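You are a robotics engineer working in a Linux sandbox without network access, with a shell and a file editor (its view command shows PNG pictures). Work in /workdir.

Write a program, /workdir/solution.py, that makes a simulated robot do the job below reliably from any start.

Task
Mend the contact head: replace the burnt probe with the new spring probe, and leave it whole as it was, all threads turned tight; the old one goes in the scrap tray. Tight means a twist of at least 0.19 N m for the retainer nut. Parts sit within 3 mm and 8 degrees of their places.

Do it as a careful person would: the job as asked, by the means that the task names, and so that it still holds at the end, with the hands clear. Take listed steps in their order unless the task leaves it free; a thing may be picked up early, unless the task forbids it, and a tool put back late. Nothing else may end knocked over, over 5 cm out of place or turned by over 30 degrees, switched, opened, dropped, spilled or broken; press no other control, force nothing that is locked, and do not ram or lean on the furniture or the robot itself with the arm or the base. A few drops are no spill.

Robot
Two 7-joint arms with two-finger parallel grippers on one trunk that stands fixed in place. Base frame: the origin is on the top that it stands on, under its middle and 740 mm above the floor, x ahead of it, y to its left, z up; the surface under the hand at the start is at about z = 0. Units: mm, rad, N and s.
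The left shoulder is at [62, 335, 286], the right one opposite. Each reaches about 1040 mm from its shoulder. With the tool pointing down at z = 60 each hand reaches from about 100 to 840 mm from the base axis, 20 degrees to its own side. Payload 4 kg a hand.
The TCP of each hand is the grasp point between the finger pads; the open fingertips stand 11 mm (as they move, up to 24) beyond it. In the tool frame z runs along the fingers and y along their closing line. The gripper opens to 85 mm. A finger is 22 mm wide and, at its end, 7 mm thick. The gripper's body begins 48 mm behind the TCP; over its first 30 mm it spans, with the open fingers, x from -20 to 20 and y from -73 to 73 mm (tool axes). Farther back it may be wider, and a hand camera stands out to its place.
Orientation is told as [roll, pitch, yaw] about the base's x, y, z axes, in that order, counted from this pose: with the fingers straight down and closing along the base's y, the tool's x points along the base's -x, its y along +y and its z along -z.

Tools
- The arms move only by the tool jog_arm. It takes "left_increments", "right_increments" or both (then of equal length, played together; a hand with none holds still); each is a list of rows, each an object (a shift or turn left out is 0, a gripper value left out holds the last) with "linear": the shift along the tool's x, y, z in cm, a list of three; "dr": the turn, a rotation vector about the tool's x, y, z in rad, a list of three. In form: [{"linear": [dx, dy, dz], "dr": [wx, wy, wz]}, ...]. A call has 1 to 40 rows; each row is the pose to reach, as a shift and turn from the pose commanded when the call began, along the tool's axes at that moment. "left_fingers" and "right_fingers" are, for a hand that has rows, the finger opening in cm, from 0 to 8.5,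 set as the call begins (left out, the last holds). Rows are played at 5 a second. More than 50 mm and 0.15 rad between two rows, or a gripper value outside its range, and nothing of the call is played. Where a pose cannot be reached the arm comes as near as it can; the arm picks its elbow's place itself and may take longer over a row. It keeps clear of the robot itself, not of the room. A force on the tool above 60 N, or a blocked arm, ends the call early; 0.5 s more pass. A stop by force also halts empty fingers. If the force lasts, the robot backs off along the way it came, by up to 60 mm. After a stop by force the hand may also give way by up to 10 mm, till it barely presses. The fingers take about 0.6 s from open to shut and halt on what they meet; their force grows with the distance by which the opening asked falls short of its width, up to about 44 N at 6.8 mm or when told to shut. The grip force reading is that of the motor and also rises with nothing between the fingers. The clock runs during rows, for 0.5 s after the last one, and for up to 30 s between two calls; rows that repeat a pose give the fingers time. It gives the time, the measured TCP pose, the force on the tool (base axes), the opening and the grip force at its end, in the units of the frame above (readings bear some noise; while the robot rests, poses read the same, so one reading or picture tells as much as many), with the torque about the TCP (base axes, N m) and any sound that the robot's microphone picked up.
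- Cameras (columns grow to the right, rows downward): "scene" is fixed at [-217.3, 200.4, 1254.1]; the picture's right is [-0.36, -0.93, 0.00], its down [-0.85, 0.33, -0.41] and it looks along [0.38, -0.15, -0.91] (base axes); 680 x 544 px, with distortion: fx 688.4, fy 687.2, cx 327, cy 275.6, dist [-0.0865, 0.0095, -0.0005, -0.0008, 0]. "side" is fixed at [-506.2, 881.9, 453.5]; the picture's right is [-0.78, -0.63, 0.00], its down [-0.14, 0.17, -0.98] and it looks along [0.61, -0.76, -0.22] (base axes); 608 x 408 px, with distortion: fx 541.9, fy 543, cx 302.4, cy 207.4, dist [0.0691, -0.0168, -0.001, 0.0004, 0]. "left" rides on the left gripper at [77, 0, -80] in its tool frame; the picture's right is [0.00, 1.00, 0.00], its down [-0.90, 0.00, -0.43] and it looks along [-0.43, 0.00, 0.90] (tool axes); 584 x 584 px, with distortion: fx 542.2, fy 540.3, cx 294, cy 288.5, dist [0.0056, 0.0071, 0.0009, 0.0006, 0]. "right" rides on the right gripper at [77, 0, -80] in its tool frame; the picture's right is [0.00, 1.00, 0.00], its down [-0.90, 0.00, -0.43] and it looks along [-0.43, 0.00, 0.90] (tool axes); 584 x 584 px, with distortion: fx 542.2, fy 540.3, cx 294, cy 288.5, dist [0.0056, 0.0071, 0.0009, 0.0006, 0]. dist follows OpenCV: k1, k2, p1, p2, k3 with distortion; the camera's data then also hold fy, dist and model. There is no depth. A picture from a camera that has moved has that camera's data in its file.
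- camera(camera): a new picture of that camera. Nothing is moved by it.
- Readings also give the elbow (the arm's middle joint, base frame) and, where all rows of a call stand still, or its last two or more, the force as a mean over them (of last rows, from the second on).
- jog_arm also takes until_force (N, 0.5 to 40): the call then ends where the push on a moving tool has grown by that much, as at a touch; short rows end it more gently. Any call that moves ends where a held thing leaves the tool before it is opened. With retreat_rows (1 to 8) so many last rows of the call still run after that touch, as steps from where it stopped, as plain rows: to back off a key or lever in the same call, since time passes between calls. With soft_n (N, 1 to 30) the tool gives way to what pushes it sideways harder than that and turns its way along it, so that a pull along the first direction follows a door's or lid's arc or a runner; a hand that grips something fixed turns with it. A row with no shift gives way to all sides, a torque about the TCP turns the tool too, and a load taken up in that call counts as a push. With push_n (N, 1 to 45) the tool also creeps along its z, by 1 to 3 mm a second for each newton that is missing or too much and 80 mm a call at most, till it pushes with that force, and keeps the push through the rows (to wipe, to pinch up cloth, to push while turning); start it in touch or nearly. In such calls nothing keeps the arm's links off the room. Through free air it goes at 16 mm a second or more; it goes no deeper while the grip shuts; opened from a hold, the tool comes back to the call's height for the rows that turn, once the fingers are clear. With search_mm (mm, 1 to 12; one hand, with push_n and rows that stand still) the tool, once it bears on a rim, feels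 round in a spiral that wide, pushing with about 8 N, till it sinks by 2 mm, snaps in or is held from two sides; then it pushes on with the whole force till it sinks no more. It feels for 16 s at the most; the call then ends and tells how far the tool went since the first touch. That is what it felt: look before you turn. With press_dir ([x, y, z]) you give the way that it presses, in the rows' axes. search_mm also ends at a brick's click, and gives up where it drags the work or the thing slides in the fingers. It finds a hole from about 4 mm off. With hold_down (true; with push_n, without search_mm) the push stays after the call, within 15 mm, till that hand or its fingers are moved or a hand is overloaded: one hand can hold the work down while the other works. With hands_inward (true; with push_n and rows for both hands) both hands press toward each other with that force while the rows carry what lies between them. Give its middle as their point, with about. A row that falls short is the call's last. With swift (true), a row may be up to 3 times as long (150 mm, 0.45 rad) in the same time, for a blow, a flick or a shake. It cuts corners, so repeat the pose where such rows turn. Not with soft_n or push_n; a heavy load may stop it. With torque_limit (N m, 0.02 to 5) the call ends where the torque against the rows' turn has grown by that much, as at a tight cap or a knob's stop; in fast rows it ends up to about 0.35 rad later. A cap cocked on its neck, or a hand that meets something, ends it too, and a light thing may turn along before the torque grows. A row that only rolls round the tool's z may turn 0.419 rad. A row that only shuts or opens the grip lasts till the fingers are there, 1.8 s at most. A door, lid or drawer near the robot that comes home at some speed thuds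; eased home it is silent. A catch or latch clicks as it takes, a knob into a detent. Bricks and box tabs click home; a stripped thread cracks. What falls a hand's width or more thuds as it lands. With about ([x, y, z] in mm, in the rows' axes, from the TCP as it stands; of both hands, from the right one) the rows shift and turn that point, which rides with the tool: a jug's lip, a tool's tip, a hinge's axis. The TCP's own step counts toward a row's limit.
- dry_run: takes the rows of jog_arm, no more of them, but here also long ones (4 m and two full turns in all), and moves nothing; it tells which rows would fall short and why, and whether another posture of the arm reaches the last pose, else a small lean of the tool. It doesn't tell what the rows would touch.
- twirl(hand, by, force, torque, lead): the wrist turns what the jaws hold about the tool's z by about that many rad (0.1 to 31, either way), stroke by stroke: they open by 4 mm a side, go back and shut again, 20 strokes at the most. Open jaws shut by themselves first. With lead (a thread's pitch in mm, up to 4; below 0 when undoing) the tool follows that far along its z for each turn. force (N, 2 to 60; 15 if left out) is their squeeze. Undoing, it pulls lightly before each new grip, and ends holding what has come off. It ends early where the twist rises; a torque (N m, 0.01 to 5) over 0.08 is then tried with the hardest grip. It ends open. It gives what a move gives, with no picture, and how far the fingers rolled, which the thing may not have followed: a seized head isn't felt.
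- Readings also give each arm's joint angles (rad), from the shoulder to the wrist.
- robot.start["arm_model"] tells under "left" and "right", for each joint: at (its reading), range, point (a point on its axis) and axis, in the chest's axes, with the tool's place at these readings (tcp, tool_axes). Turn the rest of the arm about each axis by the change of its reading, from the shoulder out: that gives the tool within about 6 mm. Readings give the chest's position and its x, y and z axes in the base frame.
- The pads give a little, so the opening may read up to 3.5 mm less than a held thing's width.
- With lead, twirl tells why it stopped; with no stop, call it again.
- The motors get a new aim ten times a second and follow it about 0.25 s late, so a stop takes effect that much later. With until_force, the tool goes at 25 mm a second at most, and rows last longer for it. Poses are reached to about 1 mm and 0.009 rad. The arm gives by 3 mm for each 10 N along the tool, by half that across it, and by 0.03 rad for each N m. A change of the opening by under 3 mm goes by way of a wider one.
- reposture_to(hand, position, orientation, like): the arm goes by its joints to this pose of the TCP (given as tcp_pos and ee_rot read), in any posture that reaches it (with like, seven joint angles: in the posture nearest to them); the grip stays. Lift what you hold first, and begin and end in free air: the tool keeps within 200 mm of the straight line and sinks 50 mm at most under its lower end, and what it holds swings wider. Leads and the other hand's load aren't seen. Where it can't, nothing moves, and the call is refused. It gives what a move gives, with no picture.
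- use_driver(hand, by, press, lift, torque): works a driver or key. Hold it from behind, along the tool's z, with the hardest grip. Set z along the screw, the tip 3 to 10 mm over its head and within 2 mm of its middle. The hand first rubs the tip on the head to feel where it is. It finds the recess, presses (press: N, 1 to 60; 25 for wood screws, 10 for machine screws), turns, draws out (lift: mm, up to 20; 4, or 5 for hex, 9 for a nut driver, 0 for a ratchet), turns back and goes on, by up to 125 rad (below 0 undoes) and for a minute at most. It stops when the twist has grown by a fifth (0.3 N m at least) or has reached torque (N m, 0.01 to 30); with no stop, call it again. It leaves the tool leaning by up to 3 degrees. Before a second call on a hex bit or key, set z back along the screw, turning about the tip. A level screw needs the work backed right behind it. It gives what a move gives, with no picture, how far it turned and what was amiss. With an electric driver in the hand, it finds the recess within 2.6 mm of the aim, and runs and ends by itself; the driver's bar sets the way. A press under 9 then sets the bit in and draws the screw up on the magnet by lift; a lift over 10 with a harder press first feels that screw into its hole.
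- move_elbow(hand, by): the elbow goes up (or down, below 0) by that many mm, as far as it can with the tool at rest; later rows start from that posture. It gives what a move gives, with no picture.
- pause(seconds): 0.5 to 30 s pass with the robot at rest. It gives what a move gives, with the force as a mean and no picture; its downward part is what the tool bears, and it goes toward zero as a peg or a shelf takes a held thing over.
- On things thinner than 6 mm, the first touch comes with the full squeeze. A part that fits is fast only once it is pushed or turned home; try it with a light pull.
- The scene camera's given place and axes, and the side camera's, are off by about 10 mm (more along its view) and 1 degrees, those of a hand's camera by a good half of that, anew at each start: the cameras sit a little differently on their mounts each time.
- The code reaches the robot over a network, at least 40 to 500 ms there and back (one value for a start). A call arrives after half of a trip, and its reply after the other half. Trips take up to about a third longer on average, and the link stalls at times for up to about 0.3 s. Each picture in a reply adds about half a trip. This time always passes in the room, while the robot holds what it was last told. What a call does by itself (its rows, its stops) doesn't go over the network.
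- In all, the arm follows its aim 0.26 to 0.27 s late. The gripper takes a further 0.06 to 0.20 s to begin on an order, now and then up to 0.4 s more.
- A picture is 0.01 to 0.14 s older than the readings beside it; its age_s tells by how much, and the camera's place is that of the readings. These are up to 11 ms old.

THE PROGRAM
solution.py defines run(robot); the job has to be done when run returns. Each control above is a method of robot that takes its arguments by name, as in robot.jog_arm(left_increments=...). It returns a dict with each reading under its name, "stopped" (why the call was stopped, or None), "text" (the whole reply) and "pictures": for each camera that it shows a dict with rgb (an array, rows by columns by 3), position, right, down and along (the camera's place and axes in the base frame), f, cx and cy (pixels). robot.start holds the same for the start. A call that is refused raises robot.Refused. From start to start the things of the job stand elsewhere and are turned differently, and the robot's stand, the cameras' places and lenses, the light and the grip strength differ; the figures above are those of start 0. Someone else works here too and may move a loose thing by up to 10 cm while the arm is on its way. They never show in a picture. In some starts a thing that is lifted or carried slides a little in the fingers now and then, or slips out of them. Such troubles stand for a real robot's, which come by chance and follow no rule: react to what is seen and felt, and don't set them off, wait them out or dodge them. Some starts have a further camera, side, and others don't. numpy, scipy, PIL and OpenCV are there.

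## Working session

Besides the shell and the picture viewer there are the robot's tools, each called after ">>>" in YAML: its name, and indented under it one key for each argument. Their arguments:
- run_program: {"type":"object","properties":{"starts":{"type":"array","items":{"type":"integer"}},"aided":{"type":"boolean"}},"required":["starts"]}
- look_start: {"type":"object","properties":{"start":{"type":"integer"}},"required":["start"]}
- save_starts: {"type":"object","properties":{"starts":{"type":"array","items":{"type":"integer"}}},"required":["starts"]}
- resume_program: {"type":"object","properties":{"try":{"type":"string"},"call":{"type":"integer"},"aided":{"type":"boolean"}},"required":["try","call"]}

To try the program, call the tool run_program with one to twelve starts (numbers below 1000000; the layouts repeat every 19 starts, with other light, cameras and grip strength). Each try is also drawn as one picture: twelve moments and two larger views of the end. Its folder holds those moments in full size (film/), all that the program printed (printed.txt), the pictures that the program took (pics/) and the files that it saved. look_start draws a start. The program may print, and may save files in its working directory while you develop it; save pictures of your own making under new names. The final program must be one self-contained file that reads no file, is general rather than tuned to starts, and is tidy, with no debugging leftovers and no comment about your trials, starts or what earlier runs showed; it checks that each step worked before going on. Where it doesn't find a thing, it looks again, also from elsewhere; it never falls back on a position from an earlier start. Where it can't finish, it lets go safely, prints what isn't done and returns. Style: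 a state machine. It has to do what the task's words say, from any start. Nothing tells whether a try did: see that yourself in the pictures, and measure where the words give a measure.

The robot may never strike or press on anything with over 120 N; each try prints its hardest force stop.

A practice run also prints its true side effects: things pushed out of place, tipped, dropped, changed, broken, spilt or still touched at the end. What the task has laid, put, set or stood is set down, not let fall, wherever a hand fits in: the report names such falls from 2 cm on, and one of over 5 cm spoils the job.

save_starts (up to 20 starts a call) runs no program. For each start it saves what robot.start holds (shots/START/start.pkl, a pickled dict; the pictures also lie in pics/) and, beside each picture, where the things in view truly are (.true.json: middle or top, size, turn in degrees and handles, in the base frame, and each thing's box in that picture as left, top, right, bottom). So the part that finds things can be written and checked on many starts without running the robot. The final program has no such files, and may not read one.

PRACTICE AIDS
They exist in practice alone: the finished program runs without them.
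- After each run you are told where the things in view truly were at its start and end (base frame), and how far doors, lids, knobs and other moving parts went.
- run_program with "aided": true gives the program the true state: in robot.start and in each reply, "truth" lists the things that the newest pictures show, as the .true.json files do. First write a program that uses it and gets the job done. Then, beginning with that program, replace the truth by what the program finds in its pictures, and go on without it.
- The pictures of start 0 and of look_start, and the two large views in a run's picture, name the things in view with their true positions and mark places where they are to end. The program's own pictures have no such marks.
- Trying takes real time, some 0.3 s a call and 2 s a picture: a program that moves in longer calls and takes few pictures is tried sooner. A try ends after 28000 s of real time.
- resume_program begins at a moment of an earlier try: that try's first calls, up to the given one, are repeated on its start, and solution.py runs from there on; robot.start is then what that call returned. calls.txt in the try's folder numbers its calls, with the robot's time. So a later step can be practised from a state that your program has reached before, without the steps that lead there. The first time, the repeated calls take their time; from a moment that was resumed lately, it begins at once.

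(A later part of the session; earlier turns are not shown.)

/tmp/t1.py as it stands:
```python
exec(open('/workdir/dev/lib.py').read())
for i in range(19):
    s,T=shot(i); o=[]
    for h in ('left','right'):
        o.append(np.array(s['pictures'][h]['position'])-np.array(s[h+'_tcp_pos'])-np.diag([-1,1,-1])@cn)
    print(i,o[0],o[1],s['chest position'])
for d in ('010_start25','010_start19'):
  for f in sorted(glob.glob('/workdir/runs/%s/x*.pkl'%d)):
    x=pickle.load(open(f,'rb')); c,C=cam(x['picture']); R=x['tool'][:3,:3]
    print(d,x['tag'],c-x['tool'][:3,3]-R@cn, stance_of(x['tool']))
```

```bash
cd /workdir; cat src/c_view.py src/d_fit.py src/d_sight.py
```

```text
# ---------------------------------------------------------------- pictures

MAT_BLUENESS = 0.16   # half the log ratio of the bench mat's blue to its red in white light


def ramp(values, zero, one):
    return np.clip((values - zero) / (one - zero), 0, 1)


def camera_pose(picture):
    pose = np.eye(4)
    pose[:3, :3] = Rotation.from_matrix(np.transpose([picture[key] for key in ('right', 'down', 'along')])).as_matrix()
    pose[:3, 3] = picture['position']
    return pose


def sample(image, pixels):
    """The image's values at these (column, row) places; zero outside it."""
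    flat = np.nan_to_num(pixels.reshape(-1, 2), nan=-9).astype(np.float32)
    padded = np.pad(flat, ((0, -len(flat) % 512), (0, 0))).reshape(-1, 512, 2)
    return cv2.remap(image, padded, None, cv2.INTER_LINEAR).ravel()[:len(flat)].reshape(pixels.shape[:-1])


def grown(mask, by):
    """A mask with its edge moved outward by so many pixels, or inward if that is below 0."""
    if by < 0:
        return np.uint8(cv2.distanceTransform(np.pad(mask, 1), cv2.DIST_L2, 5)[1:-1, 1:-1] > -by)
    return np.uint8(cv2.distanceTransform(1 - mask, cv2.DIST_L2, 5) <= by)


def finger_pieces(opening):
    """The parts of the gripper that its own camera sees, in the tool frame."""
    side, tip = opening / 2, finger_tip(opening)
    right = [prism([(x, y) for x in (-11.5, 11.5) for y in (side, side + 8)], tip - 40, tip + 1),
             np.r_[prism([(x, side + y) for x in (-12, 12) for y in (8, 13)], tip - 40, tip - 8),
                   prism([(x, side + y) for x in (-14, 14) for y in (3, 22)], tip - 50, tip - 32)],
             np.r_[prism([(x, side + y) for x in (-20, 20) for y in (3, 26)], tip - 60, tip - 38),
                   prism([(x, y) for x in (-20, 20) for y in (20, 78)], -70, tip - 70)]]
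    return right + [piece * [1, -1, 1] for piece in right]


class View:
    """A picture with its camera, and its colours as measured against the blue bench mat."""

    def __init__(self, picture, arm=None):
        self.arm = arm
        self.given = camera_pose(picture)
        self.tool, self.opening = (arm.pose.copy(), arm.width) if arm else (None, None)
        self.focal = np.array([picture['f'], picture.get('fy', picture['f'])])
        self.centre = np.array([picture['cx'], picture['cy']])
        self.distortion = picture.get('dist', [0] * 5)
        rgb = cv2.GaussianBlur(picture['rgb'].astype(np.float32), (0, 0), 0.7)
        logs = np.log(rgb + 6)
        warm = (logs[..., 0] - logs[..., 2]) / 2
        mat = warm <= max(min(-0.085, np.percentile(warm, 10) + 0.05), np.percentile(warm, 1))
        grey = np.exp(np.median(logs[mat], axis=0) + [MAT_BLUENESS, 0, -MAT_BLUENESS])
        logs = np.log(rgb + 6 * grey / grey.mean())
        red, green, blue = np.moveaxis(logs - np.median(logs[mat], axis=0), -1, 0)
        self.warm, self.verdant, self.light = np.float16([(red - blue) / 2, green - (red + blue) / 2, (red + green + blue) / 3])

    @property
    def camera(self):
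        return self.tool @ self.arm.mount if self.arm else self.given

    def colour(self, name):
        """How well each pixel matches a colour, from 0 to 1."""
        warm, verdant, light = (image.astype(np.float32) for image in (self.warm, self.verdant, self.light))
        neutral = ramp(np.abs(verdant), 0.09, 0.05) * ramp(warm, 0.4, 0.3)
        return {'bench': lambda: ramp(np.hypot(warm, verdant), 0.1, 0.04),
                'thing': lambda: ramp(warm, 0.01, 0.17),
                'grey': lambda: ramp(warm, 0.02, 0.14) * neutral * ramp(light, -1.1, -0.8),
                'paper': lambda: ramp(warm, 0.03, 0.18) * neutral * ramp(light, -0.6, -0.3),
                'green': lambda: ramp(verdant, 0.02, 0.14) * ramp(warm, 0.5, 0.38),
                'brass': lambda: ramp(verdant - 0.14 * warm, 0.0, 0.07) * ramp(warm - verdant, 0.05, 0.13),
                'brown': lambda: np.maximum(0.5 * ramp(light, -0.4, -0.8),
                                            ramp(warm, 0.17, 0.25) * ramp(verdant, 0.06, 0.01)
                                            * ramp(warm + 0.3 * light, 0.44, 0.34) * ramp(light, -0.3, -0.6)),
                'orange': lambda: ramp(warm, 0.15, 0.55) * ramp(verdant, 0.12, 0.05),
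                'dark': lambda: ramp(light, 0.2, -1.2)}[name]()

    def glass(self, shown):
        """Votes for a clear thing where the mat shows: 1 within the outline of its fine lines, below 0 on plain mat."""
        matlike = np.float32(grown(np.uint8((np.hypot(self.warm, self.verdant) < 0.12) * shown), -4))
        light = cv2.GaussianBlur(self.light.astype(np.float32), (0, 0), 0.9)
        slopes = np.dstack([cv2.Sobel(light, -1, 1, 0), cv2.Sobel(light, -1, 0, 1)]) * matlike[..., None]
        slopes -= cv2.blur(slopes, (11, 11)) / np.maximum(cv2.blur(matlike, (11, 11)), 0.01)[..., None] * matlike[..., None]
        lines = 0
        for angle in np.arange(12) * np.pi / 12:
            normal, stroke = np.float32([np.cos(angle), np.sin(angle)]), np.zeros((21, 21), np.uint8)
            cv2.line(stroke, *(np.int32(16 * (10 + side * normal[::-1] * [1, -1])) for side in (-9, 9)), 255, 1, cv2.LINE_AA, 4)
            lines = np.maximum(lines, np.abs(cv2.filter2D(slopes @ normal, -1, stroke / np.float32(stroke.sum()))))
        marked = np.uint8(lines > 3 * np.median(lines[matlike > 0])) if matlike.any() else np.uint8(matlike)
        _, blobs, stats, _ = cv2.connectedComponentsWithStats(grown(marked, 3))
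        within = np.zeros_like(marked)
        for blob in np.flatnonzero(stats[1:, cv2.CC_STAT_AREA] > 900) + 1:
            cv2.fillConvexPoly(within, cv2.convexHull(cv2.findNonZero(marked * (blobs == blob))), 1)
        return (1.5 * grown(within, -4) - 0.5) * matlike

    def pixels(self, points):
        """Where points given in the camera's frame appear; nan far outside the picture."""
        flat = points[..., :2] / np.maximum(points[..., 2:], 1)
        x, y, square = flat[..., 0], flat[..., 1], (flat ** 2).sum(-1)
        k1, k2, p1, p2, k3 = self.distortion
        near = np.minimum(square, 0.8)
        gain = 1 + near * (k1 + near * (k2 + near * k3))
        shift = np.stack([2 * p1 * x * y + p2 * (square + 2 * x * x), p1 * (square + 2 * y * y) + 2 * p2 * x * y], -1)
        return (flat * gain[..., None] + shift * (square < 0.8)[..., None]) * self.focal + self.centre

    def project(self, points):
        return self.pixels(moved(inverse(self.camera), points))

    def cover(self, pieces, margin=0):
        """A mask of what convex pieces, given in the base frame, cover in the picture."""
        mask = np.zeros(self.warm.shape, np.uint8)
        for piece in pieces:
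            points = moved(inverse(self.camera), piece)
            ahead = points[:, 2] > 20
            cuts = [a + (b - a) * (a[2] - 20) / (a[2] - b[2]) for a in points[ahead] for b in points[~ahead]]
            if ahead.any():
                corners = np.round(self.pixels(np.array([*points[ahead], *cuts]))).astype(np.int32)
                cv2.fillConvexPoly(mask, cv2.convexHull(corners), 1)
        return cv2.dilate(mask, np.ones((2 * margin + 1, 2 * margin + 1), np.uint8))

    def open_to_view(self, hiding=(), margin=3):
        """1 where neither the camera's own fingers nor the hiding pieces show."""
        fingers = [moved(self.tool, piece) for piece in finger_pieces(self.opening)] if self.arm else []
        return (1 - self.cover([*fingers, *hiding], margin)).astype(np.float32)

    def over_mat(self):
        """1 within the outline of all that shows of the bench mat."""
        mask = np.zeros(self.warm.shape, np.float32)
        mat = cv2.erode(np.uint8(self.colour('bench') * self.open_to_view() > 0.5), np.ones((9, 9)))
        return cv2.fillConvexPoly(mask, cv2.convexHull(cv2.findNonZero(mat)), 1) if mat.any() else mask


# ---------------------------------------------------------------- finding things in pictures

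def inner_points(pieces):
    """Points well inside convex pieces."""
    points = []
    for piece in pieces:
        middle = piece.mean(0)
        corners = piece[::max(1, len(piece) // 12)]
        points += [middle + (corners - middle) * share for share in (0.35, 0.75)]
    return np.concatenate(points)


def outer_points(pieces, margin):
    """Points on the bench that ring the footprint of convex pieces."""
    footprint = np.concatenate(pieces)[:, :2]
    angles = np.linspace(0, 2 * np.pi, 16, endpoint=False)
    grown = (footprint[:, None] + margin * np.c_[np.cos(angles), np.sin(angles)]).reshape(-1, 2)
    ring = cv2.convexHull(grown.astype(np.float32))[:, 0]
    ring = np.r_[ring, ring[:1]]
    way = np.r_[0, np.cumsum(length(np.diff(ring, axis=0)))]
    marks = np.linspace(0, way[-1], 24, endpoint=False)
    return np.c_[np.interp(marks, way, ring[:, 0]), np.interp(marks, way, ring[:, 1]), np.zeros(24)]


def search(views, marks, centre, radius, step, yaws, hiding=()):
    """Slide and turn a pattern over the bench; gives its best pose and score.

    Each mark is (points, colour, weight). A mark adds its weight times the mean
    match at those of its points that are seen, less where few of them are.
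    """
    border = int(max(length(points[:, :2]).max() for points, _, _ in marks) / step) + 2
    count = 2 * int(radius / step) + 1
    ticks = (np.arange(count + 2 * border) - border - count // 2) * step
    grid = np.stack(np.meshgrid(centre[0] + ticks, centre[1] + ticks, indexing='ij'), -1)
    masks = [view.open_to_view(hiding) for view in views]
    colours = {name: [view.colour(name) * mask for view, mask in zip(views, masks)]
               for name in {colour for _, colour, _ in marks}}
    layers = {}

    def layer(colour, height):
        if (colour, height) not in layers:
            points = np.concatenate([grid, np.full(grid.shape[:2] + (1,), height)], -1)
            places = [view.project(points) for view in views]
            seen = sum(sample(mask, place) for mask, place in zip(masks, places))
            match = sum(sample(image, place) for image, place in zip(colours[colour], places))
            layers[colour, height] = np.stack([match / np.maximum(seen, 1), np.minimum(seen, 1)])
        return layers[colour, height]

    best = -np.inf, None
    for yaw in yaws:
        score = 0
        for points, colour, weight in marks:
            cells = np.round(moved(frame(yaw=yaw), points) / step).astype(int)
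            match, seen = sum(layer(colour, k * step)[:, border + i:, border + j:][:, :count, :count]
                              for i, j, k in cells) / len(cells)
            score = score + weight * match / np.maximum(seen, 0.6)
        i, j = np.unravel_index(score.argmax(), score.shape)
        if score[i, j] > best[0]:
            best = score[i, j], frame(*grid[border + i, border + j], yaw=yaw)
    return best[1], best[0]


def outline(view, pieces, to_camera):
    """Points on the outline of convex pieces: in their own frame, in the picture, and the outward normals."""
    flats = [view.pixels(moved(to_camera, piece)).astype(np.float32) for piece in pieces]
    orders = [cv2.convexHull(flat, returnPoints=False)[:, 0] for flat in flats]
    points, normals = [], []
    for index, (piece, flat, order) in enumerate(zip(pieces, flats, orders)):
        following = np.roll(order, -1)
        edges = flat[following] - flat[order]
        way = np.r_[0, np.cumsum(length(edges))]
        count = int(np.clip(way[-1] / 4, 16, 160))
        marks = (np.arange(count) + 0.5) * way[-1] / count
        edge = np.searchsorted(way, marks) - 1
        share = ((marks - way[edge]) / length(edges)[edge])[:, None]
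        normal = edges[edge, ::-1] * [1, -1] / length(edges)[edge, None]
        places = flat[order[edge]] + share * edges[edge]
        others = [flats[k][orders[k]] for k in range(len(pieces)) if k != index]
        bare = [all(cv2.pointPolygonTest(hull, tuple(map(float, place)), True) < -1 for hull in others)
                for place in places]
        points.append((piece[order[edge]] * (1 - share) + piece[following[edge]] * share)[bare])
        normals.append(normal[bare])
    points = np.concatenate(points)
    return points, view.pixels(moved(to_camera, points)), np.concatenate(normals)


def edges(image, mask, places, normals, reach):
    """How far out along its normal each place has a falling edge, whether it has one, whether it is in view."""
    offsets = np.arange(-reach - 2.5, reach + 2.6, 0.5)
    profiles = sample(image, places[:, None] + offsets[:, None] * normals[:, None])
    sums = np.cumsum(np.pad(profiles, ((0, 0), (1, 0))), axis=1)
    fall = (sums[:, 5:-6] - sums[:, :-11] - sums[:, 11:] + sums[:, 6:-5]) / 5
    offsets = offsets[5:-5]
    peak = np.clip((fall * (1 - 0.4 * np.abs(offsets) / reach)).argmax(1), 1, len(offsets) - 2)
    before, top, after = (fall[np.arange(len(fall)), peak + k] for k in (-1, 0, 1))
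    offset = offsets[peak] + 0.5 * np.clip((after - before) / np.maximum(2 * (2 * top - before - after), 1e-6), -1, 1)
    shown = [sample(mask, places + normals * shift[:, None]) > 0.99 for shift in (0 * offset, offset - 3, offset + 3)]
    return offset, (top > 0.15) & np.all(shown, axis=0), shown[0]


def align(targets, to_camera, spread, reaches):
    """Fit outlines to colour edges; gives the parameters and the share of the outline that fits.

    Each target is (view, pieces, colour, mask). to_camera(parameters, view) is the
    pose of the pieces in the camera's frame. The parameters start at zero and are
    expected within their spread. Each colour may bleed over its edge by a pixel or so.
    """
    views = list({id(target[0]): target[0] for target in targets}.values())
    colours = sorted({target[2] for target in targets})
    images = {key: view.colour(key[1]) for key, view in {(id(t[0]), t[2]): t[0] for t in targets}.items()}
    count, spread = len(spread), np.r_[spread, np.full(len(colours), 0.3)]
    parameters, share = np.zeros(len(spread)), 0.0
    for reach in reaches:
        matches, expected = [], 0
        for view, pieces, colour, mask in targets:
            points, places, normals = outline(view, pieces, to_camera(parameters[:count], view))
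            offset, found, shown = edges(images[id(view), colour], mask, places, normals, reach)
            matches.append((view, count + colours.index(colour), points[found],
                            (places + normals * offset[:, None])[found], normals[found]))
            expected += shown.sum()
        if sum(len(match[2]) for match in matches) < 12:
            return parameters[:count], 0.0

        def misfit(values):
            poses = {id(view): to_camera(values[:count], view) for view in views}
            return np.concatenate([((view.pixels(moved(poses[id(view)], points)) - places) * normals).sum(1)
                                   + values[bleed] for view, bleed, points, places, normals in matches]
                                  + [values / spread])

        solution = least_squares(misfit, parameters, x_scale=spread, loss='soft_l1', f_scale=max(0.5, reach / 8),
                                 max_nfev=15)
        parameters = solution.x
        share = (np.abs(solution.fun[:-len(spread)]) < 2).sum() / max(expected, 1)
    return parameters[:count], share


def refine(shape, pose, views, hiding=(), spread=(10, 10, 0.2), reaches=(12, 6, 3)):
    """Shift and turn a shape that rests on a level surface till it fits the pictures."""
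    def placed(values):
        return frame(*pose[:2, 3] + values[:2], yaw=values[2]) @ frame(*-pose[:2, 3]) @ pose

    targets = [(view, shape.face(pose), shape.colour, view.open_to_view(hiding)) for view in views]
    values, share = align(targets, lambda values, view: inverse(view.camera) @ placed(values), spread, reaches)
    return placed(values), share


def head_marks():
    top = [(x, y, 72) for x in (-58, -40, -20, 20, 40, 58) for y in (-6, 6)]
    rim = [(x, y, 10) for x in (-98, -60, -25, 25, 60, 98) for y in (-30, 30)] + [(-98, 0, 10), (98, 0, 10)]
    ring = outer_points(HEAD.pieces[:1], 16)
    return [(np.array(top, float), 'green', 0.45), (np.array(rim, float), 'thing', 0.2),
            (ring, 'bench', 0.35), (ring, 'paper', -0.35)]


def leaflet_marks():
    face = moved(LEAFLET.sheet, [(x, 0, z) for x in np.linspace(-195, 195, 7) for z in (14, 70, 160, 270)])
    foot = moved(LEAFLET.sheet, [(x, 0, 14) for x in np.linspace(-198, 198, 15)])
    ahead = np.array([(x, -14, 0) for x in np.linspace(-198, 198, 15)] + [(x, 10, 0) for x in (-226, 226)] * 2, float)
    return [(face, 'thing', 0.3), (face, 'bench', -0.6), (foot, 'paper', 0.4), (foot, 'bench', -0.4),
            (ahead, 'bench', 0.3), (ahead, 'paper', -0.4)]


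def plain_marks(shape):
    return [(inner_points(shape.face(np.eye(4))), shape.colour, 1.0), (outer_points(shape.pieces, 9), shape.colour, -1.0)]


def calibrate(arm, head, views):
    """Fit the hand camera's mount and the head's place to views of the head from several sides.

    The head's whole outline gives a first fit, its bolts and its plate's edge the fine one.
    """
    mount, retainer = arm.mount, moved(frame(z=SEATS[RETAINER]), RETAINER.pieces[0])
    spread = [10, 10, 15, 0.02, 0.02, 0.02, 10, 10, 0.03]

    def poses(values):
        return mount @ frame(*values[:6]), head @ frame(values[6], values[7], yaw=values[8])

    def to_camera(values, view):
        new_mount, new_head = poses(values)
        return inverse(view.tool @ new_mount) @ new_head

    targets = [(view, HEAD.pieces[:2] + [retainer], 'thing', view.open_to_view(margin=12)) for view in views]
    mount, head = poses(align(targets, to_camera, spread, (40, 30, 20, 10, 5))[0])
    arm.mount, targets = mount, []
    for view in views:
        mask = view.open_to_view([moved(head, piece) for piece in HEAD.pieces[1:] + [retainer]], 4)
        targets += [(view, HEAD.pieces[:1], 'thing', mask)] + [(view, [bolt], 'dark', mask) for bolt in BOLTS]
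    values, share = align(targets, to_camera, spread, (5, 3, 2))
    arm.mount, head = poses(values)
    return head, share


class Sighting:
    """What some views say about a part that may lie anyhow within a radius of a place.

    Each pixel votes for or against belonging to it, and a pose scores the votes
    within its outlines. Pixels off the mat or of things that look like the part
    say nothing, and those of things that may hide it say little against it.
    """

    def __init__(self, part, views, centre, radius, alike, hiding):
        self.part, self.views, self.centre, self.radius = part, views, np.array(centre[:2]), radius
        around = drum(radius, 0, 150, *self.centre)
        self.cameras = [inverse(view.camera) for view in views]
        self.random = np.random.default_rng(0)
        self.votes = []
        for view in views:
            shown = view.open_to_view(alike) * view.over_mat()
            votes = view.glass(shown) if part is GUARD else (2 * view.colour(part.colour) - 1) * shown
            votes = np.where(view.cover(hiding, 2), np.maximum(votes, -0.3), votes)
            _, blobs, stats, _ = cv2.connectedComponentsWithStats(np.uint8(votes > 0))
            largest = 4 * np.prod(np.sort(part.size)[1:]) * (view.focal[0] / view.camera[2, 3]) ** 2
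            mute = (blobs > 0) & ((stats[blobs, cv2.CC_STAT_AREA] > largest) | (view.cover([around]) == 0))
            self.votes.append(np.where(mute, 0, votes))

    def tally(self, poses, images=None):
        """For each pose the sum of the votes within its outlines, and their area, both in square mm at the place."""
        faces = [self.part.face(pose) for pose in poses]
        points = np.concatenate([moved(pose, piece) for pose, face in zip(poses, faces) for piece in face])
        sums = np.zeros((len(poses), 2))
        for view, camera, votes in zip(self.views, self.cameras, images or self.votes):
            pixels = np.clip(np.round(view.pixels(moved(camera, points))), -300, 900).astype(np.int32)
            scale = (length(moved(camera, [*self.centre, self.part.middle[2]])) / view.focal[0]) ** 2
            for index, face in enumerate(faces):
                count = sum(map(len, face))
                flat, pixels = pixels[:count], pixels[count:]
                x, y, wide, high = cv2.boundingRect(flat)
                window = votes[max(y, 0):max(y + high, 0), max(x, 0):max(x + wide, 0)]
                if window.size:
                    mask, flat = np.zeros(window.shape, np.uint8), flat - np.int32([max(x, 0), max(y, 0)])
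                    for piece in face:
                        cv2.fillConvexPoly(mask, cv2.convexHull(flat[:len(piece)]), 1)
                        flat = flat[len(piece):]
                    area = cv2.countNonZero(mask) * scale
                    sums[index] += cv2.mean(window, mask)[0] * area, area
        return sums.T

    def match(self, pose):
        """From -1 to 1, how well the pixels that have a say bear out a pose."""
        votes, area = self.tally([pose])[:, 0]
        cast = self.tally([pose], [np.abs(image) for image in self.votes])[0, 0]
        return votes / max(cast, 0.5 * area, 50.0 * len(self.views))

    def guesses(self, poses):
        """These poses, turned at random and shifted level to where a view has the part's colour."""
        poses = np.array([frame(yaw=yaw) for yaw in self.random.uniform(0, 2 * np.pi, len(poses))]) @ poses
        for view, votes, batch in zip(self.views, self.votes, np.array_split(poses, len(self.views))):
            weights = np.maximum(cv2.blur(votes, (7, 7)) - 0.2, 1e-9).astype(float).ravel()
            picks = self.random.choice(weights.size, len(batch), p=weights / weights.sum())
            flat = (np.c_[np.unravel_index(picks, votes.shape)[::-1]] - view.centre) / view.focal
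            eye, rays = view.camera[:3, 3], np.c_[flat, np.ones(len(batch))] @ view.camera[:3, :3].T
            middles = batch[:, :3] @ np.r_[self.part.middle, 1]
            spots = eye + rays * ((middles[:, 2] - eye[2]) / np.minimum(rays[:, 2], -0.3))[:, None]
            batch[:, :2, 3] += spots[:, :2] - middles[:, :2]
        return poses

    def improve(self, poses, reach, solids=(), level=True):
        """The best pose that steps of up to this reach lead to from these poses, and its score.

        A level step only slides the part and turns it about the vertical. It may not sink into the solids.
        """
        part = self.part

        def scored(poses):
            ribs = carried(poses, part.ribs)
            sunk = np.maximum(0, -1.5 - np.minimum(gaps(ribs, solids), ribs[..., 2]).min(1))
            astray = np.maximum(0, length(ribs[..., :2].mean(1) - self.centre) - self.radius)
            votes, area = self.tally(poses)
            return votes - 0.03 * (sunk + astray) * area - astray

        arms = np.array([length(np.delete(part.size, axis)) / 2.5 for axis in range(3)])
        scores = scored(poses)
        for limit in np.geomspace(reach, 0.8, 12 if level else 36):
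            keep = np.argsort(-scores)[:6]
            parents = poses[self.random.choice(keep, 48)]
            steps = self.random.normal(size=(48, 6)) * limit * self.random.uniform(0.15, 1, (48, 1))
            turns = np.einsum('nij,nj->ni', parents[:, :3, :3], steps[:, 3:] / arms)
            if level:
                steps[:, 2], turns = 0, turns * [0, 0, 1]
            children = parents.copy()
            children[:, :3, :3] = Rotation.from_rotvec(turns).as_matrix() @ parents[:, :3, :3]
            children[:, :3, 3] += steps[:, :3] + (parents - children)[:, :3, :3] @ part.middle
            poses, scores = np.r_[poses[keep], children], np.r_[scores[keep], scored(children)]
        return poses[scores.argmax()], scores.max()

    def both_ways(self, poses, solids=(), level=True):
        """Improve poses, and for a round part also its best pose turned end for end."""
        reach = self.part.size.max() / 6
        pose, score = self.improve(poses, reach, solids, level)
        if not self.part.round or abs(pose[2, 2]) > 0.95:
            return pose, score
        middle = moved(pose, self.part.middle)
        twin = frame(*middle, np.pi) @ frame(*-middle) @ pose
        return max((pose, score), self.improve(twin[None], reach, solids, level), key=lambda found: found[1])

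    def at_rest(self, solids=()):
        """The best pose and score for each way in which the part can rest on the bench."""
        return [self.both_ways(self.guesses(np.array([rest] * 300)), solids) for rest in self.part.rests]

    def best_pose(self, seats, solids):
        """The pose that fits best: at rest on the bench, at one of the seats, or askew against a solid."""
        part = self.part
        found = self.at_rest(solids) + [self.improve(seat[None], 1) for seat in seats]
        pose, score = max(found, key=lambda item: item[1])
        score += 0.05 * abs(score)
        leaning = np.array([frame(pitch=pitch, roll=roll) @ frame(*-part.middle)
                            for pitch, roll in self.random.uniform(-np.pi / 2, np.pi / 2, (500, 2)) * [1, 1 + part.round]])
        leaning[:, 2, 3] -= carried(leaning, part.corners)[..., 2].min(1)
        perched = leaning + self.random.uniform(0, 80, (500, 1, 1)) * (frame(z=1) - np.eye(4))
        for starts in (self.guesses(leaning), self.guesses(perched), *(item[0][None] for item in found[-4:])):
            askew, better = self.both_ways(starts, solids, level=False)
            if better > score and gaps(moved(askew, part.filling), solids).min() < 5:
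                pose, score = askew, better
        return pose
```

```bash
cd /workdir; cat src/e_arm.py src/f_space.py
```

```text
# ---------------------------------------------------------------- arms

READING_AXES = np.diag([-1.0, 1.0, -1.0])   # the tool's axes where its turn reads zero
WIDE_OPEN = 85.0
OVER_ALL = 330.0                            # a height of the TCP that clears all things on the bench
CROSSING = 32


class Arm:
    """One arm: its readings, its reach and its moves."""

    def __init__(self, robot, side):
        self.robot, self.side = robot, side
        start, model = robot.start, robot.start['arm_model'][side]
        chest = np.eye(4)
        chest[:3, :3] = np.transpose(start['chest axes'])
        chest[:3, 3] = start['chest position']
        self.model_joints = np.array(model['at'])
        self.limits = np.array(model['range']).T
        self.points = moved(chest, model['point'])
        self.axes = np.array(model['axis']) @ chest[:3, :3].T
        self.axes /= length(self.axes)[:, None]
        self.model_tool = np.eye(4)
        self.model_tool[:3, :3] = np.transpose(model['tool_axes'])
        self.model_tool[:3, 3] = model['tcp']
        self.model_tool = chest @ self.model_tool
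        self.shoulder = np.r_[self.points[0, :2], self.points[1, 2]]
        self.upper, self.fore, self.hand = length(np.diff(
            [*self.points[[1, 3, 5]], self.model_tool[:3, 3]], axis=0))
        self.roll_sense = np.sign(self.axes[6] @ self.model_tool[:3, 2])
        self.read(start)
        self.aim = self.pose.copy()
        self.opening = self.width
        self.home = raised(self.stance, max(0.0, 380 - self.stance[2]))
        self.mount = inverse(self.pose) @ camera_pose(start['pictures'][side])
        self.parked = False
        self.snapped = False     # whether a catch was last heard to take, rather than to let go

    def read(self, reply):
        side = self.side
        self.pose = np.eye(4)
        self.pose[:3, :3] = Rotation.from_euler('xyz', reply[side + '_ee_rot']).as_matrix() @ READING_AXES
        self.pose[:3, 3] = reply[side + '_tcp_pos']
        self.stance = stance_of(self.pose)
        self.width = reply[side + '_width']
        self.force = np.array(reply.get(side + '_mean force', reply[side + '_force']))
        self.moment = np.array(reply[side + '_moment'])
        self.joints = np.array(reply[side + '_joint angles'])
        self.elbow = np.array(reply[side + '_elbow'])

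    def call(self, control, **arguments):
        reply = getattr(self.robot, control)(**arguments)
        self.read(reply)
        heard = ' '.join(line for line in reply['text'].splitlines() if line.startswith('heard'))
        if 'snap' in heard or 'pop' in heard:
            self.snapped = heard.rfind('snap') > heard.rfind('pop')
        return reply

    def mishap(self, stop):
        return Trouble(f'the {self.side} arm was stopped: {stop}', weight=1 if 'left the tool' in stop else 4)

    def settle(self):
        self.call('pause', seconds=0.5)

    def twirl(self, **options):
        """Turn what is between the fingers; gives the reply's text."""
        reply = self.call('twirl', hand=self.side, **options)
        self.aim = self.pose.copy()
        return reply['text']

    def look(self):
        self.settle()
        return View(self.robot.camera(camera=self.side)['pictures'][self.side], self)

    # Reach

    def links(self, stances):
        """Elbow and wrist for each stance with the elbow up, and whether the arm gets there."""
        poses = tool_poses(stances)
        along = poses[..., :3, 2]
        wrist = poses[..., :3, 3] - self.hand * along
        span = wrist - self.shoulder
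        reach, radius = length(span), np.maximum(length(span[..., :2]), 1)
        cosine = (self.upper ** 2 + reach ** 2 - self.fore ** 2) / (2 * self.upper * reach)
        rise = np.arctan2(span[..., 2], radius) + np.arccos(np.clip(cosine, -1, 1))
        elbow = self.shoulder + self.upper * np.concatenate(
            [span[..., :2] * (np.cos(rise) / radius)[..., None], np.sin(rise)[..., None]], -1)
        forearm = np.einsum('...i,...ij->...j', wrist - elbow, poses[..., :3, :3]) / self.fore
        bend = np.arccos(np.clip(forearm[..., 2], -1, 1))
        roll = np.arctan2(forearm[..., 1], forearm[..., 0])
        slack = np.minimum.reduce([(reach - 256) / 100, (722 - reach) / 100, (radius - 180) / 100,
                                   (length(poses[..., :2, 3] - self.shoulder[:2]) - 150) / 100,
                                   1.92 - bend, bend - 0.3, 2.5 - np.abs(roll)])
        return elbow, wrist, slack

    def azimuth(self, points):
        points = np.asarray(points)
        return np.arctan2(points[..., 1] - self.shoulder[1], points[..., 0] - self.shoulder[0])

    def chain(self, joints):
        """The tool's pose, the elbow and the wrist at these joint angles."""
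        poses = [np.eye(4)]
        for point, axis, turn in zip(self.points, self.axes, joints - self.model_joints):
            step = np.eye(4)
            step[:3, :3] = Rotation.from_rotvec(axis * turn).as_matrix()
            step[:3, 3] = point - step[:3, :3] @ point
            poses.append(poses[-1] @ step)
        return poses[7] @ self.model_tool, moved(poses[3], self.points[3]), moved(poses[5], self.points[5])

    def posture(self, stance):
        """Joint angles that reach a stance with the elbow up."""
        goal, azimuth = tool_poses(stance), self.azimuth(stance)

        def misfit(joints):
            error = inverse(goal) @ self.chain(joints)[0]
            return np.r_[error[:3, 3], 300 * Rotation.from_matrix(error[:3, :3]).as_rotvec(), 30 * joints[2]]

        guess = [azimuth * self.axes[0, 2], 0.3, 0, 1.6, 0, 1.3, -self.roll_sense * wrap(stance[3] - azimuth)]
        return least_squares(misfit, np.clip(guess, *(0.95 * self.limits)), bounds=self.limits).x

    def routes(self, goal):
        """Ways to a stance in batches, the shortest first: up, across by way of a third place, down.

        Each way is a list of stances from over the aim to the goal; the first CROSSING of them lead across.
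        """
        ends = np.array([stance_of(self.aim), goal])
        rolled = -self.roll_sense * self.joints[6]
        twists = ends[:, 3] - self.azimuth(ends)
        ends[:, 3] = rolled + wrap(twists[0] - rolled), wrap(twists[1])
        heights, detours = np.arange(ends[:, 2].min(), max(OVER_ALL, ends[:, 2].min() + 1), 25), range(-240, 241, 60)
        knots = []
        for height, x, y, share in itertools.product(heights, detours, detours, (0.5, 0.0, 1.0)):
            first, last = np.maximum(ends, [-np.inf, -np.inf, height, -np.inf, -np.inf])
            between = first + (last - first) * [0.5, 0.5, 0.5, share, share] + [x, y, 0, 0, 0]
            knots.append([ends[0], first, between, last, ends[1]])
        knots = np.array(knots)
        knots = knots[np.argsort(length(np.diff(knots, axis=1) * [1, 1, 1, 30, 30]).sum(1), kind='stable')]
        for batch in np.array_split(knots, len(knots) // 60):
            ways = np.concatenate([np.linspace(batch[:, k], batch[:, k + 1], count, axis=1)
                                   for k, count in ((1, CROSSING // 2), (2, CROSSING // 2), (3, 8))], axis=1)
            ways[..., 3] += self.azimuth(ways)
            yield ways

    def can_follow(self, ways):
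        """Whether each way is in reach and does not swing round while the upper arm stands upright."""
        elbow, wrist, slack = self.links(ways)
        outward = wrist[..., :2] - self.shoulder[:2]
        lean = ((elbow[..., :2] - self.shoulder[:2]) * outward).sum(-1) / length(outward) / self.upper
        swing = (np.abs(wrap(np.diff(self.azimuth(wrist)))) * (lean[:, 1:] < 0.15)).sum(1)
        return (swing < 0.25) & (slack.min(1) > min(0.0, self.links(stance_of(self.aim))[2] - 0.03))

    # Moves

    def rows(self, poses):
        steps = inverse(self.aim) @ np.asarray(poses)
        return [{'linear': (step[:3, 3] / 10).tolist(),
                 'dr': Rotation.from_matrix(step[:3, :3]).as_rotvec().tolist()} for step in steps]

    def play(self, poses, opening=None, **stops):
        """Play tool poses as rows, as far as they are in reach; if a stop that was asked for ends them, gives it."""
        for first in range(0, len(poses), 40):
            batch, options = poses[first:first + 40], dict(stops)
            if opening is not None:
                self.opening = opening
                options[self.side + '_fingers'] = opening / 10
            reply = self.call('jog_arm', **{self.side + '_increments': self.rows(batch)}, **options)
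            if reply['stopped']:
                self.aim = self.pose.copy()
                if not stops or 'left the tool' in reply['stopped']:
                    raise self.mishap(reply['stopped'])
                return reply['stopped']
            if 'out of reach' in reply['text']:
                self.aim = self.pose.copy()
                break
            self.aim = np.array(batch[-1])
        return ''

    def follow(self, legs, step=40.0, **options):
        """Go along lists of stances in rows of about this length, pausing at the end of each."""
        poses = []
        for leg in legs:
            leg = np.array(leg, float)
            leg[:, 3] = np.unwrap(leg[:, 3])
            change = np.diff(leg, axis=0)
            effort = np.r_[0, np.cumsum(np.maximum(length(change[:, :3]) / step, length(change[:, 3:]) / 0.13))]
            if effort[-1] > 1e-3:
                marks = np.linspace(0, effort[-1], int(effort[-1]) + 2)
                rows = np.transpose([np.interp(marks, effort, column) for column in leg.T])
                poses += [*tool_poses(rows[1:]), *tool_poses(leg[[-1, -1]])]
        return self.play(poses or [tool_poses(legs[-1][-1])], **options)

    def line(self, goal, step=40.0, **options):
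        return self.follow([[stance_of(self.aim), goal]], step, **options)

    def lift(self, by, step=40.0, **options):
        return self.line(raised(stance_of(self.aim), by), step, **options)

    def feel_down(self, height, force=4.0, step=1.5):
        """Sink to this height of the TCP; gives whether something stopped the tool on the way."""
        goal, unloaded = stance_of(self.aim), self.force[2]
        step, goal[2] = max(step, (goal[2] - height) / 36), height
        touched = self.line(goal, step, until_force=force) or self.force[2] > unloaded + force + 1
        if touched:
            self.settle()
            self.aim = tool_poses(np.r_[goal[:2], self.stance[2], goal[3:]])
        return touched

    def feel_for(self, height, below):
        """Sink till the tool is stopped, which is due at this height of the TCP; gives whether it was."""
        return self.feel_down(height + 12, 4, 5) or self.feel_down(height - below, 3)

    def trim(self, goal):
        """Correct what a move in free air has left of its way to a stance."""
        for _ in range(4):
            self.settle()
            error = self.stance - goal
            if length(error[:2]) < 0.8 and abs(error[2]) < 1.2 and length(wrap(error[3:])) < 0.012:
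                return
            if length(wrap(error[3:])) >= 0.012:
                self.aim = self.pose.copy()
            self.aim[:3, 3] = self.stance[:3]
            self.line(goal, 10)
        self.settle()
        if length(self.stance[:3] - goal[:3]) > 3:
            raise Trouble(f'the {self.side} arm does not reach its goal')

    def fingers(self, opening):
        self.play([self.aim], opening)
        self.settle()

    def keep_elbow_up(self):
        if abs(self.joints[2]) > 0.45:
            self.call('move_elbow', hand=self.side, by=200)

    def unwind(self):
        """Roll the wrist back from the end of its range, where twirling leaves it."""
        back = self.roll_sense * (np.clip(self.joints[6], -1.2, 1.2) - self.joints[6])
        self.play([self.aim @ frame(yaw=turn) for turn in np.linspace(0, back, 16)])
        self.keep_elbow_up()

    def reposture(self, pose, joints):
        """Go to a pose by the joints; gives whether the arm found a way."""
        turn = Rotation.from_matrix(pose[:3, :3] @ READING_AXES).as_euler('xyz')
        try:
            reply = self.call('reposture_to', hand=self.side, position=pose[:3, 3].tolist(),
                              orientation=turn.tolist(), like=np.asarray(joints).tolist())
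        except self.robot.Refused:
            return False
        self.aim = np.array(self.pose if reply['stopped'] else pose)
        if reply['stopped']:
            raise self.mishap(reply['stopped'])
        return True

    def rise(self, height=OVER_ALL):
        """Go up to a height: straight as far as the arm reaches, and then slanting toward its shoulder."""
        for slant in (0, 0.8):
            stance = stance_of(self.aim)
            azimuth, rest = self.azimuth(stance), height - stance[2]
            if rest > 1:
                self.line(stance + rest * np.array([-slant * np.cos(azimuth), -slant * np.sin(azimuth), 1, 0, 0]))

    def is_at(self, stance):
        return length(self.stance[:3] - stance[:3]) < 8 and length(wrap(self.stance[3:] - stance[3:])) < 0.06

    def park(self):
        """Hold the hand high over the way from the shoulder to where it stood."""
        if not self.parked:
            self.rise()
            joints = np.array([self.azimuth(self.home) * self.axes[0, 2], 0, 0, 0.4, 0, 1.9, self.joints[6]])
            self.parked = self.reposture(self.chain(joints)[0], joints)

    def ready(self):
        """Bring the hand over its starting place with the elbow up and the wrist in mid range."""
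        self.rise()
        stance = np.r_[self.home[:3], self.azimuth(self.home), 0]
        if not self.reposture(tool_poses(stance), self.posture(stance)) and self.parked:
            raise Trouble(f'the {self.side} arm finds no way down to the bench')
        self.parked = False


# ---------------------------------------------------------------- clearance

def rod(start, end, radius):
    """A solid is (pose, half sizes, rounding): this one is a capsule."""
    start, end = np.asarray(start, float), np.asarray(end, float)
    way = end - start
    pose = frame(*(start + end) / 2, np.arctan2(way[1], way[0]), np.arctan2(-way[2], length(way[:2])))
    return pose, np.array([length(way) / 2, 0, 0]), radius


TRUNK = [rod((0, 0, 0), (0, 0, 40), 54), (frame(-25, 0, 85), np.array([100, 30, 18]), 0.0),
         rod((0, 0, 100), (-190, 0, 800), 24), (frame(-100, 0, 950), np.array([90, 140, 90]), 0.0)]
BENCH = frame(z=-500), np.array([3000, 3000, 500]), 0.0


def gaps(points, solids):
    """The distance from each point to the nearest solid."""
    flat = np.reshape(points, (-1, 3))
    nearest = np.full(len(flat), np.inf)
    for first in range(0, len(flat), 20000):
        batch, least = np.ascontiguousarray(flat[first:first + 20000].T, np.float32), nearest[first:first + 20000]
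        for pose, half, rounding in solids:
            axes = np.float32(pose[:3, :3].T)
            excess = np.abs(axes @ batch - axes @ np.float32(pose[:3, 3:])) - np.float32(half)[:, None]
            gap = np.sqrt((np.maximum(excess, 0) ** 2).sum(0)) + np.minimum(excess.max(0), 0)
            np.minimum(least, gap - rounding, out=least)
    return nearest.reshape(np.shape(points)[:-1])


def finger_tip(opening):
    """How far the fingertips stand beyond the TCP."""
    return np.interp(opening, [12, 25, 40, 60, 85], [24.2, 23.9, 22.6, 19.0, 11.0])


def hand_balls(opening):
    """Balls (x, y, z, radius) that cover the hand, in the tool frame."""
    side, tip = opening / 2, finger_tip(opening)
    half = [(x, side + 3.5, tip - 3, 3.6) for x in (-8, 0, 8)] + [(x, side + 5, tip - 14, 6) for x in (-5.5, 5.5)]
    half += [(0, side + 10, tip - 29, 12), (0, side + 14, tip - 45, 19), (0, side / 2 + 32, -45, 21),
             (0, side / 4 + 46, -68, 21), (0, 18, -62, 21), (60, 26, -154, 28)]
    middle = [(0, 0, -105, 42), (0, 0, -150, 48), (0, 0, -205, 50), (0, 0, -260, 50), (0, 0, -310, 55),
              (83, 0, -103, 28), (50, 0, -105, 22), (-42, 0, -107, 26)]
    return np.array(half + [(x, -y, z, r) for x, y, z, r in half] + middle, float)


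def load_balls(part, grip):
    """Balls that cover a part held at this pose in the tool frame."""
    radius = min(part.size[1:]) / 2
    spots = [np.linspace(low + radius, high - radius, int((high - low) / radius / 1.5) + 1)
             if high - low > 2 * radius else [(low + high) / 2]
             for low, high in zip(part.corners.min(0), part.corners.max(0))]
    centres = moved(grip, list(itertools.product(*spots)))
    return np.c_[centres, np.full(len(centres), radius)]


def clearance(arm, stances, balls, solids):
    """The least gap of hand and forearm at each stance."""
    centres = carried(tool_poses(stances), balls[:, :3])
    elbow, wrist, _ = arm.links(stances)
    forearm = np.stack([wrist + (elbow - wrist) * share for share in (0.25, 0.5, 0.75, 1.0)], -2)
    return np.minimum((gaps(centres, solids) - balls[:, 3]).min(-1), (gaps(forearm, solids) - 52).min(-1))


def tip_height(tools, opening):
    """How far the fingers' lowest corner is over the bench at each tool pose."""
    return tools[..., 2, 3] + finger_tip(opening) * tools[..., 2, 2] - 11 * np.abs(tools[..., 2, 0])


def bench_gap(tools, opening):
    """The like for the whole hand, whose body is to keep farther off; far below zero unless it points down."""
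    body = hand_balls(opening)
    body = body[body[:, 2] < -30]
    gap = np.minimum(tip_height(tools, opening), (carried(tools, body[:, :3])[..., 2] - body[:, 3]).min(-1) - 6)
    return np.where((np.abs(tools[..., 2, 1]) < 0.06) & (tools[..., 2, 2] < -0.36), gap, -999)


def arm_solids(arm, moving):
    """What an arm puts in the way: its column, and when it stands by also its links."""
    solids = [rod(arm.shoulder * [1, 1, 0], arm.shoulder, 54)]
    if not moving:
        _, elbow, wrist = arm.chain(arm.joints)
        solids += [rod(arm.shoulder, elbow, 56), rod(elbow, wrist, 52), rod(wrist, arm.pose[:3, 3], 80)]
    return solids
```

```bash
cd /workdir; cat src/g_place.py; ps aux | grep t1.py | head
```

```text
# ---------------------------------------------------------------- the workplace

GOOD_SCORE = {HEAD: 0.6, LEAFLET: 0.6, TRAY: 0.6, BLOCK: 0.7, NEW: 0.5}
WORTH_A_LOOK = {GUARD: 0.25, NUT: 0.25, RETAINER: 0.3, OLD: 0.03, NEW: 0.03}
GOOD_MATCH = {GUARD: 0.3, NUT: 0.35, RETAINER: 0.5, OLD: 0.3, NEW: 0.2}


class Workplace:
    """What is known of the bench, and the moves and looks that build on it."""

    def __init__(self, robot):
        self.robot = robot
        self.arm, self.idle = Arm(robot, 'right'), Arm(robot, 'left')
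        self.where = {}          # the pose of each thing that is not in the hand
        self.overviews = []      # views that show which parts of the bench are bare
        self.ends = None         # how far the bench is known to reach either way along the head
        self.load = None         # the part in the hand,
        self.grip = None         # its pose in the tool frame
        self.span = None         # and its width between the pads

    # Moving about

    def robot_solids(self):
        return TRUNK + arm_solids(self.arm, True) + arm_solids(self.idle, False)

    def walls(self):
        """Solids for the walls that may stand behind the leaflet and beyond the known ends of the bench."""
        if HEAD not in self.where:
            return []
        head = self.where[HEAD]
        middles = [(end + 2000 * np.sign(end), 0) for end in self.ends]
        if LEAFLET in self.where:
            behind = moved(inverse(head) @ self.where[LEAFLET], [0, 220, 0])[1]
            middles.append((0, behind + 2000 * np.sign(behind)))
        return [(head @ frame(*middle), np.full(3, 2000), 0.0) for middle in middles]

    def measure_bench(self):
        """Put the bench's ends beyond the head, the working arm and all the mat that the overviews show."""
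        head, ticks = self.where[HEAD], np.arange(-1500, 1501, 20)
        arm = moved(inverse(head), [self.arm.shoulder, self.arm.home[:3]])[:, 0]
        reached = np.r_[-420, 420, arm - 160, arm + 160]
        if self.overviews:
            bare = self.bare(moved(head, lattice(ticks, range(-300, 301, 20), [0])))
            reached = np.r_[reached, ticks[bare.reshape(len(ticks), -1).sum(1) > 4]]
        self.ends = reached.min(), reached.max()

    def solids(self, skip=()):
        return self.robot_solids() + self.walls() + [
            solid for shape, pose in self.where.items() if shape not in skip for solid in shape.solids(pose)]

    def balls(self, opening=None):
        if self.load:
            return np.r_[hand_balls(self.span), load_balls(self.load, self.grip)]
        return hand_balls(self.arm.opening if opening is None else opening)

    def room(self, stances, balls, skip=()):
        """The least gap at each stance; far below zero where it is out of reach."""
        slack = self.arm.links(stances)[2]
        return np.where(slack > 0, clearance(self.arm, stances, balls, self.solids(skip)), 1000 * slack - 500)

    def awkwardness(self, stances):
        """How far each stance is from a relaxed wrist and from the hand's present heading."""
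        twist = wrap(stances[..., 3] - self.arm.azimuth(stances))
        return (np.abs(twist) + 0.5 * np.abs(twist + self.arm.roll_sense * self.arm.joints[6])
                + 4 * np.maximum(0, 0.3 - self.arm.links(stances)[2]))

    def go_low(self, goal, opening, margin):
        """Go to a stance by a way among the things on the bench; gives whether the hand got there."""
        arm, balls, solids = self.arm, self.balls(opening), self.solids() + [BENCH]
        for ways in arm.routes(goal):
            ways = ways[arm.can_follow(ways)]
            clear = ways[clearance(arm, ways, balls, solids).min(1) > margin]
            if len(clear):
                way = clear[0]
                arm.follow([[stance_of(arm.aim), way[0]], way[:CROSSING], way[CROSSING:]],
                           25 if self.load else 40, opening=opening)
                arm.keep_elbow_up()
                return arm.is_at(goal)
        return False

    def go_high(self, goal, opening, margin):
        """The like by a way over everything, on which the arm takes up a new posture."""
        arm, balls = self.arm, self.balls(opening)
        height = OVER_ALL + max(0.0, (balls[:, 2] + balls[:, 3]).max() - 35)
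        over = raised(goal, max(0.0, height - goal[2]))
        if self.room(np.linspace(over, goal, 12), balls).min() <= margin or gaps(over[:3], self.walls()) < 150:
            return False
        arm.rise(height)
        if arm.stance[2] > height - 20 and arm.reposture(tool_poses(over), arm.posture(over)):
            arm.line(goal, opening=opening)
        return arm.is_at(goal)

    def travel(self, stances, opening=None):
        """Go to one of these stances, an early one if it can be got to; gives its index.

        A load is carried low if at all possible. An empty hand whose wrist has flipped over goes high to mend that.
        """
        indices = [index for index in (0, 1, 2, 4, 8, 20, 60) if index < len(stances)]
        tries = list(itertools.product(indices, (14, 4), (self.go_low, self.go_high)))
        if self.load or self.arm.joints[5] < 0:
            tries.sort(key=lambda item: item[2] == (self.go_high if self.load else self.go_low))
        for index, margin, go in tries:
            if self.room(stances[index], self.balls(opening)) > margin and go(stances[index], opening, margin):
                return index
        raise NoWay()

    # Looking

    def viewpoints(self, target, distance, headings, tilt):
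        """Stances from which the camera has the target in the middle of its picture."""
        stances = np.array([[0, 0, 0, heading, tilt] for heading in headings], float)
        cameras = tool_poses(stances) @ self.arm.mount
        stances[:, :3] = target - cameras[:, :3, 2] * distance - cameras[:, :3, 3]
        return stances

    def look_from(self, stances):
        """A view from the first of these stances that has room; None if none has."""
        opening = None if self.load else WIDE_OPEN
        try:
            self.travel(stances[self.room(stances, self.balls(opening)) > 15][:3], opening)
        except NoWay:
            return None
        return self.arm.look()

    def overview(self, target):
        """A view of a place on the bench from high over it."""
        headings = self.arm.azimuth(target) + np.array([0, 0.5, -0.5, 1, -1, 1.5, -1.5, 2, -2])
        stances = np.concatenate([self.viewpoints(np.r_[target[:2], 0], 440, headings, tilt)
                                  for tilt in (0.44, 0.2, 0.0, 0.7)])
        view = self.look_from(stances[stances[:, 2] > OVER_ALL - 20])
        self.overviews += [view] if view else []
        if HEAD in self.where:
            self.measure_bench()
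        return view

    def look_round(self, target, distance):
        """Views of a place from four sides."""
        views = []
        for side in (-1.95, -0.65, 0.65, 1.95):
            headings = self.arm.azimuth(target) + side + np.array([0, 0.35, -0.35])
            kinds = (-0.15, 0), (0.1, 0), (0.44, 40), (-0.15, 150), (0.2, 150)
            views.append(self.look_from(np.concatenate([self.viewpoints(target, distance + more, headings, tilt)
                                                        for tilt, more in kinds])))
        return [view for view in views if view]

    def sweep(self, start, radius=800):
        """Overviews of the bench round a point, the nearest first, each with the place that it looks at."""
        places = np.r_[[start * [1, 1, 0]], lattice(range(-20, 901, 230), range(-750, 501, 250), [0])]
        distances = length(places - places[0])
        for index in ranked(distances, distances < radius):
            view = (index == 0 or gaps(places[index], self.walls()) > 60) and self.overview(places[index])
            if view:
                yield view, places[index]

    def others(self, shape):
        return [piece for other, pose in self.where.items() if other is not shape for piece in other.at(pose)]

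    def spot(self, shape, views, centre, radius):
        """Note where a shape stands upright on the bench in these views; gives whether it does."""
        hiding = self.others(shape)
        yaws = [0.0] if shape.round else np.arange(0, np.pi, 0.1)
        pose, score = search(views, plain_marks(shape), centre, radius, 2.5 if shape.round else 5, yaws, hiding)
        if score < GOOD_SCORE[shape]:
            return False
        pose, share = refine(shape, pose, views, hiding)
        if share > 0.35:
            self.where[shape] = pose
        return share > 0.35

    def find_tray(self):
        start = self.where.get(TRAY, self.where[HEAD])[:3, 3]
        if not any(self.spot(TRAY, [view], place, 280) for view, place in self.sweep(start)):
            raise Trouble('the scrap tray is not to be seen', weight=8)

    def sighting(self, part, views, centre, radius, ruled_out=()):
        """What these views say about a part within a radius of a place."""
        alike = [moved(pose, lattice(*np.transpose([-half - rounding, half + rounding])))
                 for pose, half, rounding in self.robot_solids()]
        alike += [moved(self.where[shape], piece) for shape, pieces in LOOKALIKES[part].items()
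                  if shape in self.where for piece in pieces]
        return Sighting(part, views, centre, radius, [*alike, *ruled_out], self.others(part))

    def confirm(self, part):
        """Check from where the hand is that an upright part stands where it should, and correct its pose."""
        view, pose = self.arm.look(), self.where[part]
        if part is GUARD:
            sighting = self.sighting(part, [view], pose[:3, 3], 130)
            fit = sighting.improve(pose[None], 6)[0]
            there = sighting.match(fit) > 0.4 and length(fit[:2, 3] - pose[:2, 3]) < 8
        else:
            eye = view.camera[:2, 3]
            hiding = [piece for piece in self.others(part) if part is NUT or piece[:, 2].max() > 35
                      and length(piece[:, :2].mean(0) - eye) < length(pose[:2, 3] - eye)]
            fit, share = refine(part, pose, [view], hiding)
            there = share > 0.5
            self.where[part] = fit if there else pose
        if not there:
            raise Trouble(f'the {part.name} is not where it should be')

    def on_bench(self, part):
        return bool(moved(self.where[part], part.corners)[:, 2].min() < 2.5)

    def head_hint(self):
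        """The head as a place at which a part may be, with a radius and the views of it."""
        head = self.where[HEAD][:3, 3]
        return head, 130, self.look_round(head + [0, 0, 50], 300)

    def hints(self, part, last):
        """The like for each place at which a part that was last known at a point seems to be."""
        radius, ruled_out = part.size.max() / 2 + 55, []
        for index, (view, place) in enumerate(self.sweep(last)):
            for _ in range(2):
                sighting = self.sighting(part, [view], place, 330, ruled_out)
                pose = max(sighting.at_rest(), key=lambda found: found[1])[0]
                if sighting.match(pose) < WORTH_A_LOOK[part]:
                    break
                middle = moved(pose, part.middle)
                views = self.look_round(middle, 330 if radius > 100 else 250)
                if views:
                    yield middle, radius, [view] + views
                ruled_out.append(drum(radius - 50, 0, part.size[2], *middle[:2]))
            if index == 0 and length(last[:2] - self.where[HEAD][:2, 3]) < 180:
                centre, reach, views = self.head_hint()
                yield centre, reach, [view] + views

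    def locate(self, part, seats, felt_on_head=False):
        """Find a part wherever and however it lies, which may be at one of the seats; gives the sighting."""
        seats = [self.where[part]] * self.on_bench(part) + seats
        last = self.where.pop(part)
        try:
            for centre, radius, views in [self.head_hint()] if felt_on_head else self.hints(part, moved(last, part.middle)):
                sighting = self.sighting(part, views, centre, radius)
                pose = sighting.best_pose(seats, self.solids())
                if sighting.match(pose) > (0 if felt_on_head else GOOD_MATCH[part]):
                    last = part.likeness(pose, last if part is GUARD else frame(yaw=yaw_of(last)))
                    return sighting
            raise Trouble(f'the {part.name} is not to be seen', weight=8)
        finally:
            self.where[part] = last

    def bare(self, points):
        """Whether some overview shows bare bench at each of these points."""
        return np.max([sample(cv2.blur(view.colour('bench'), (5, 5)) * view.open_to_view(), view.project(points))
                       for view in self.overviews], axis=0) > 0.6

    def line_of_sight(self, stances, target, skip):
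        """How far other things keep from the hand camera's line through a target down to the bench."""
        eyes = (tool_poses(stances) @ self.arm.mount)[..., :3, 3]
        ground = eyes + (target - eyes) * (eyes[..., 2] / (eyes[..., 2] - np.asarray(target)[..., 2]))[..., None]
        return gaps(np.linspace(eyes, ground, 16), self.solids(skip)).min(0)


agent     8898  0.0  0.0   4320  2580 ?        S    03:57   0:00 grep t1.py
```

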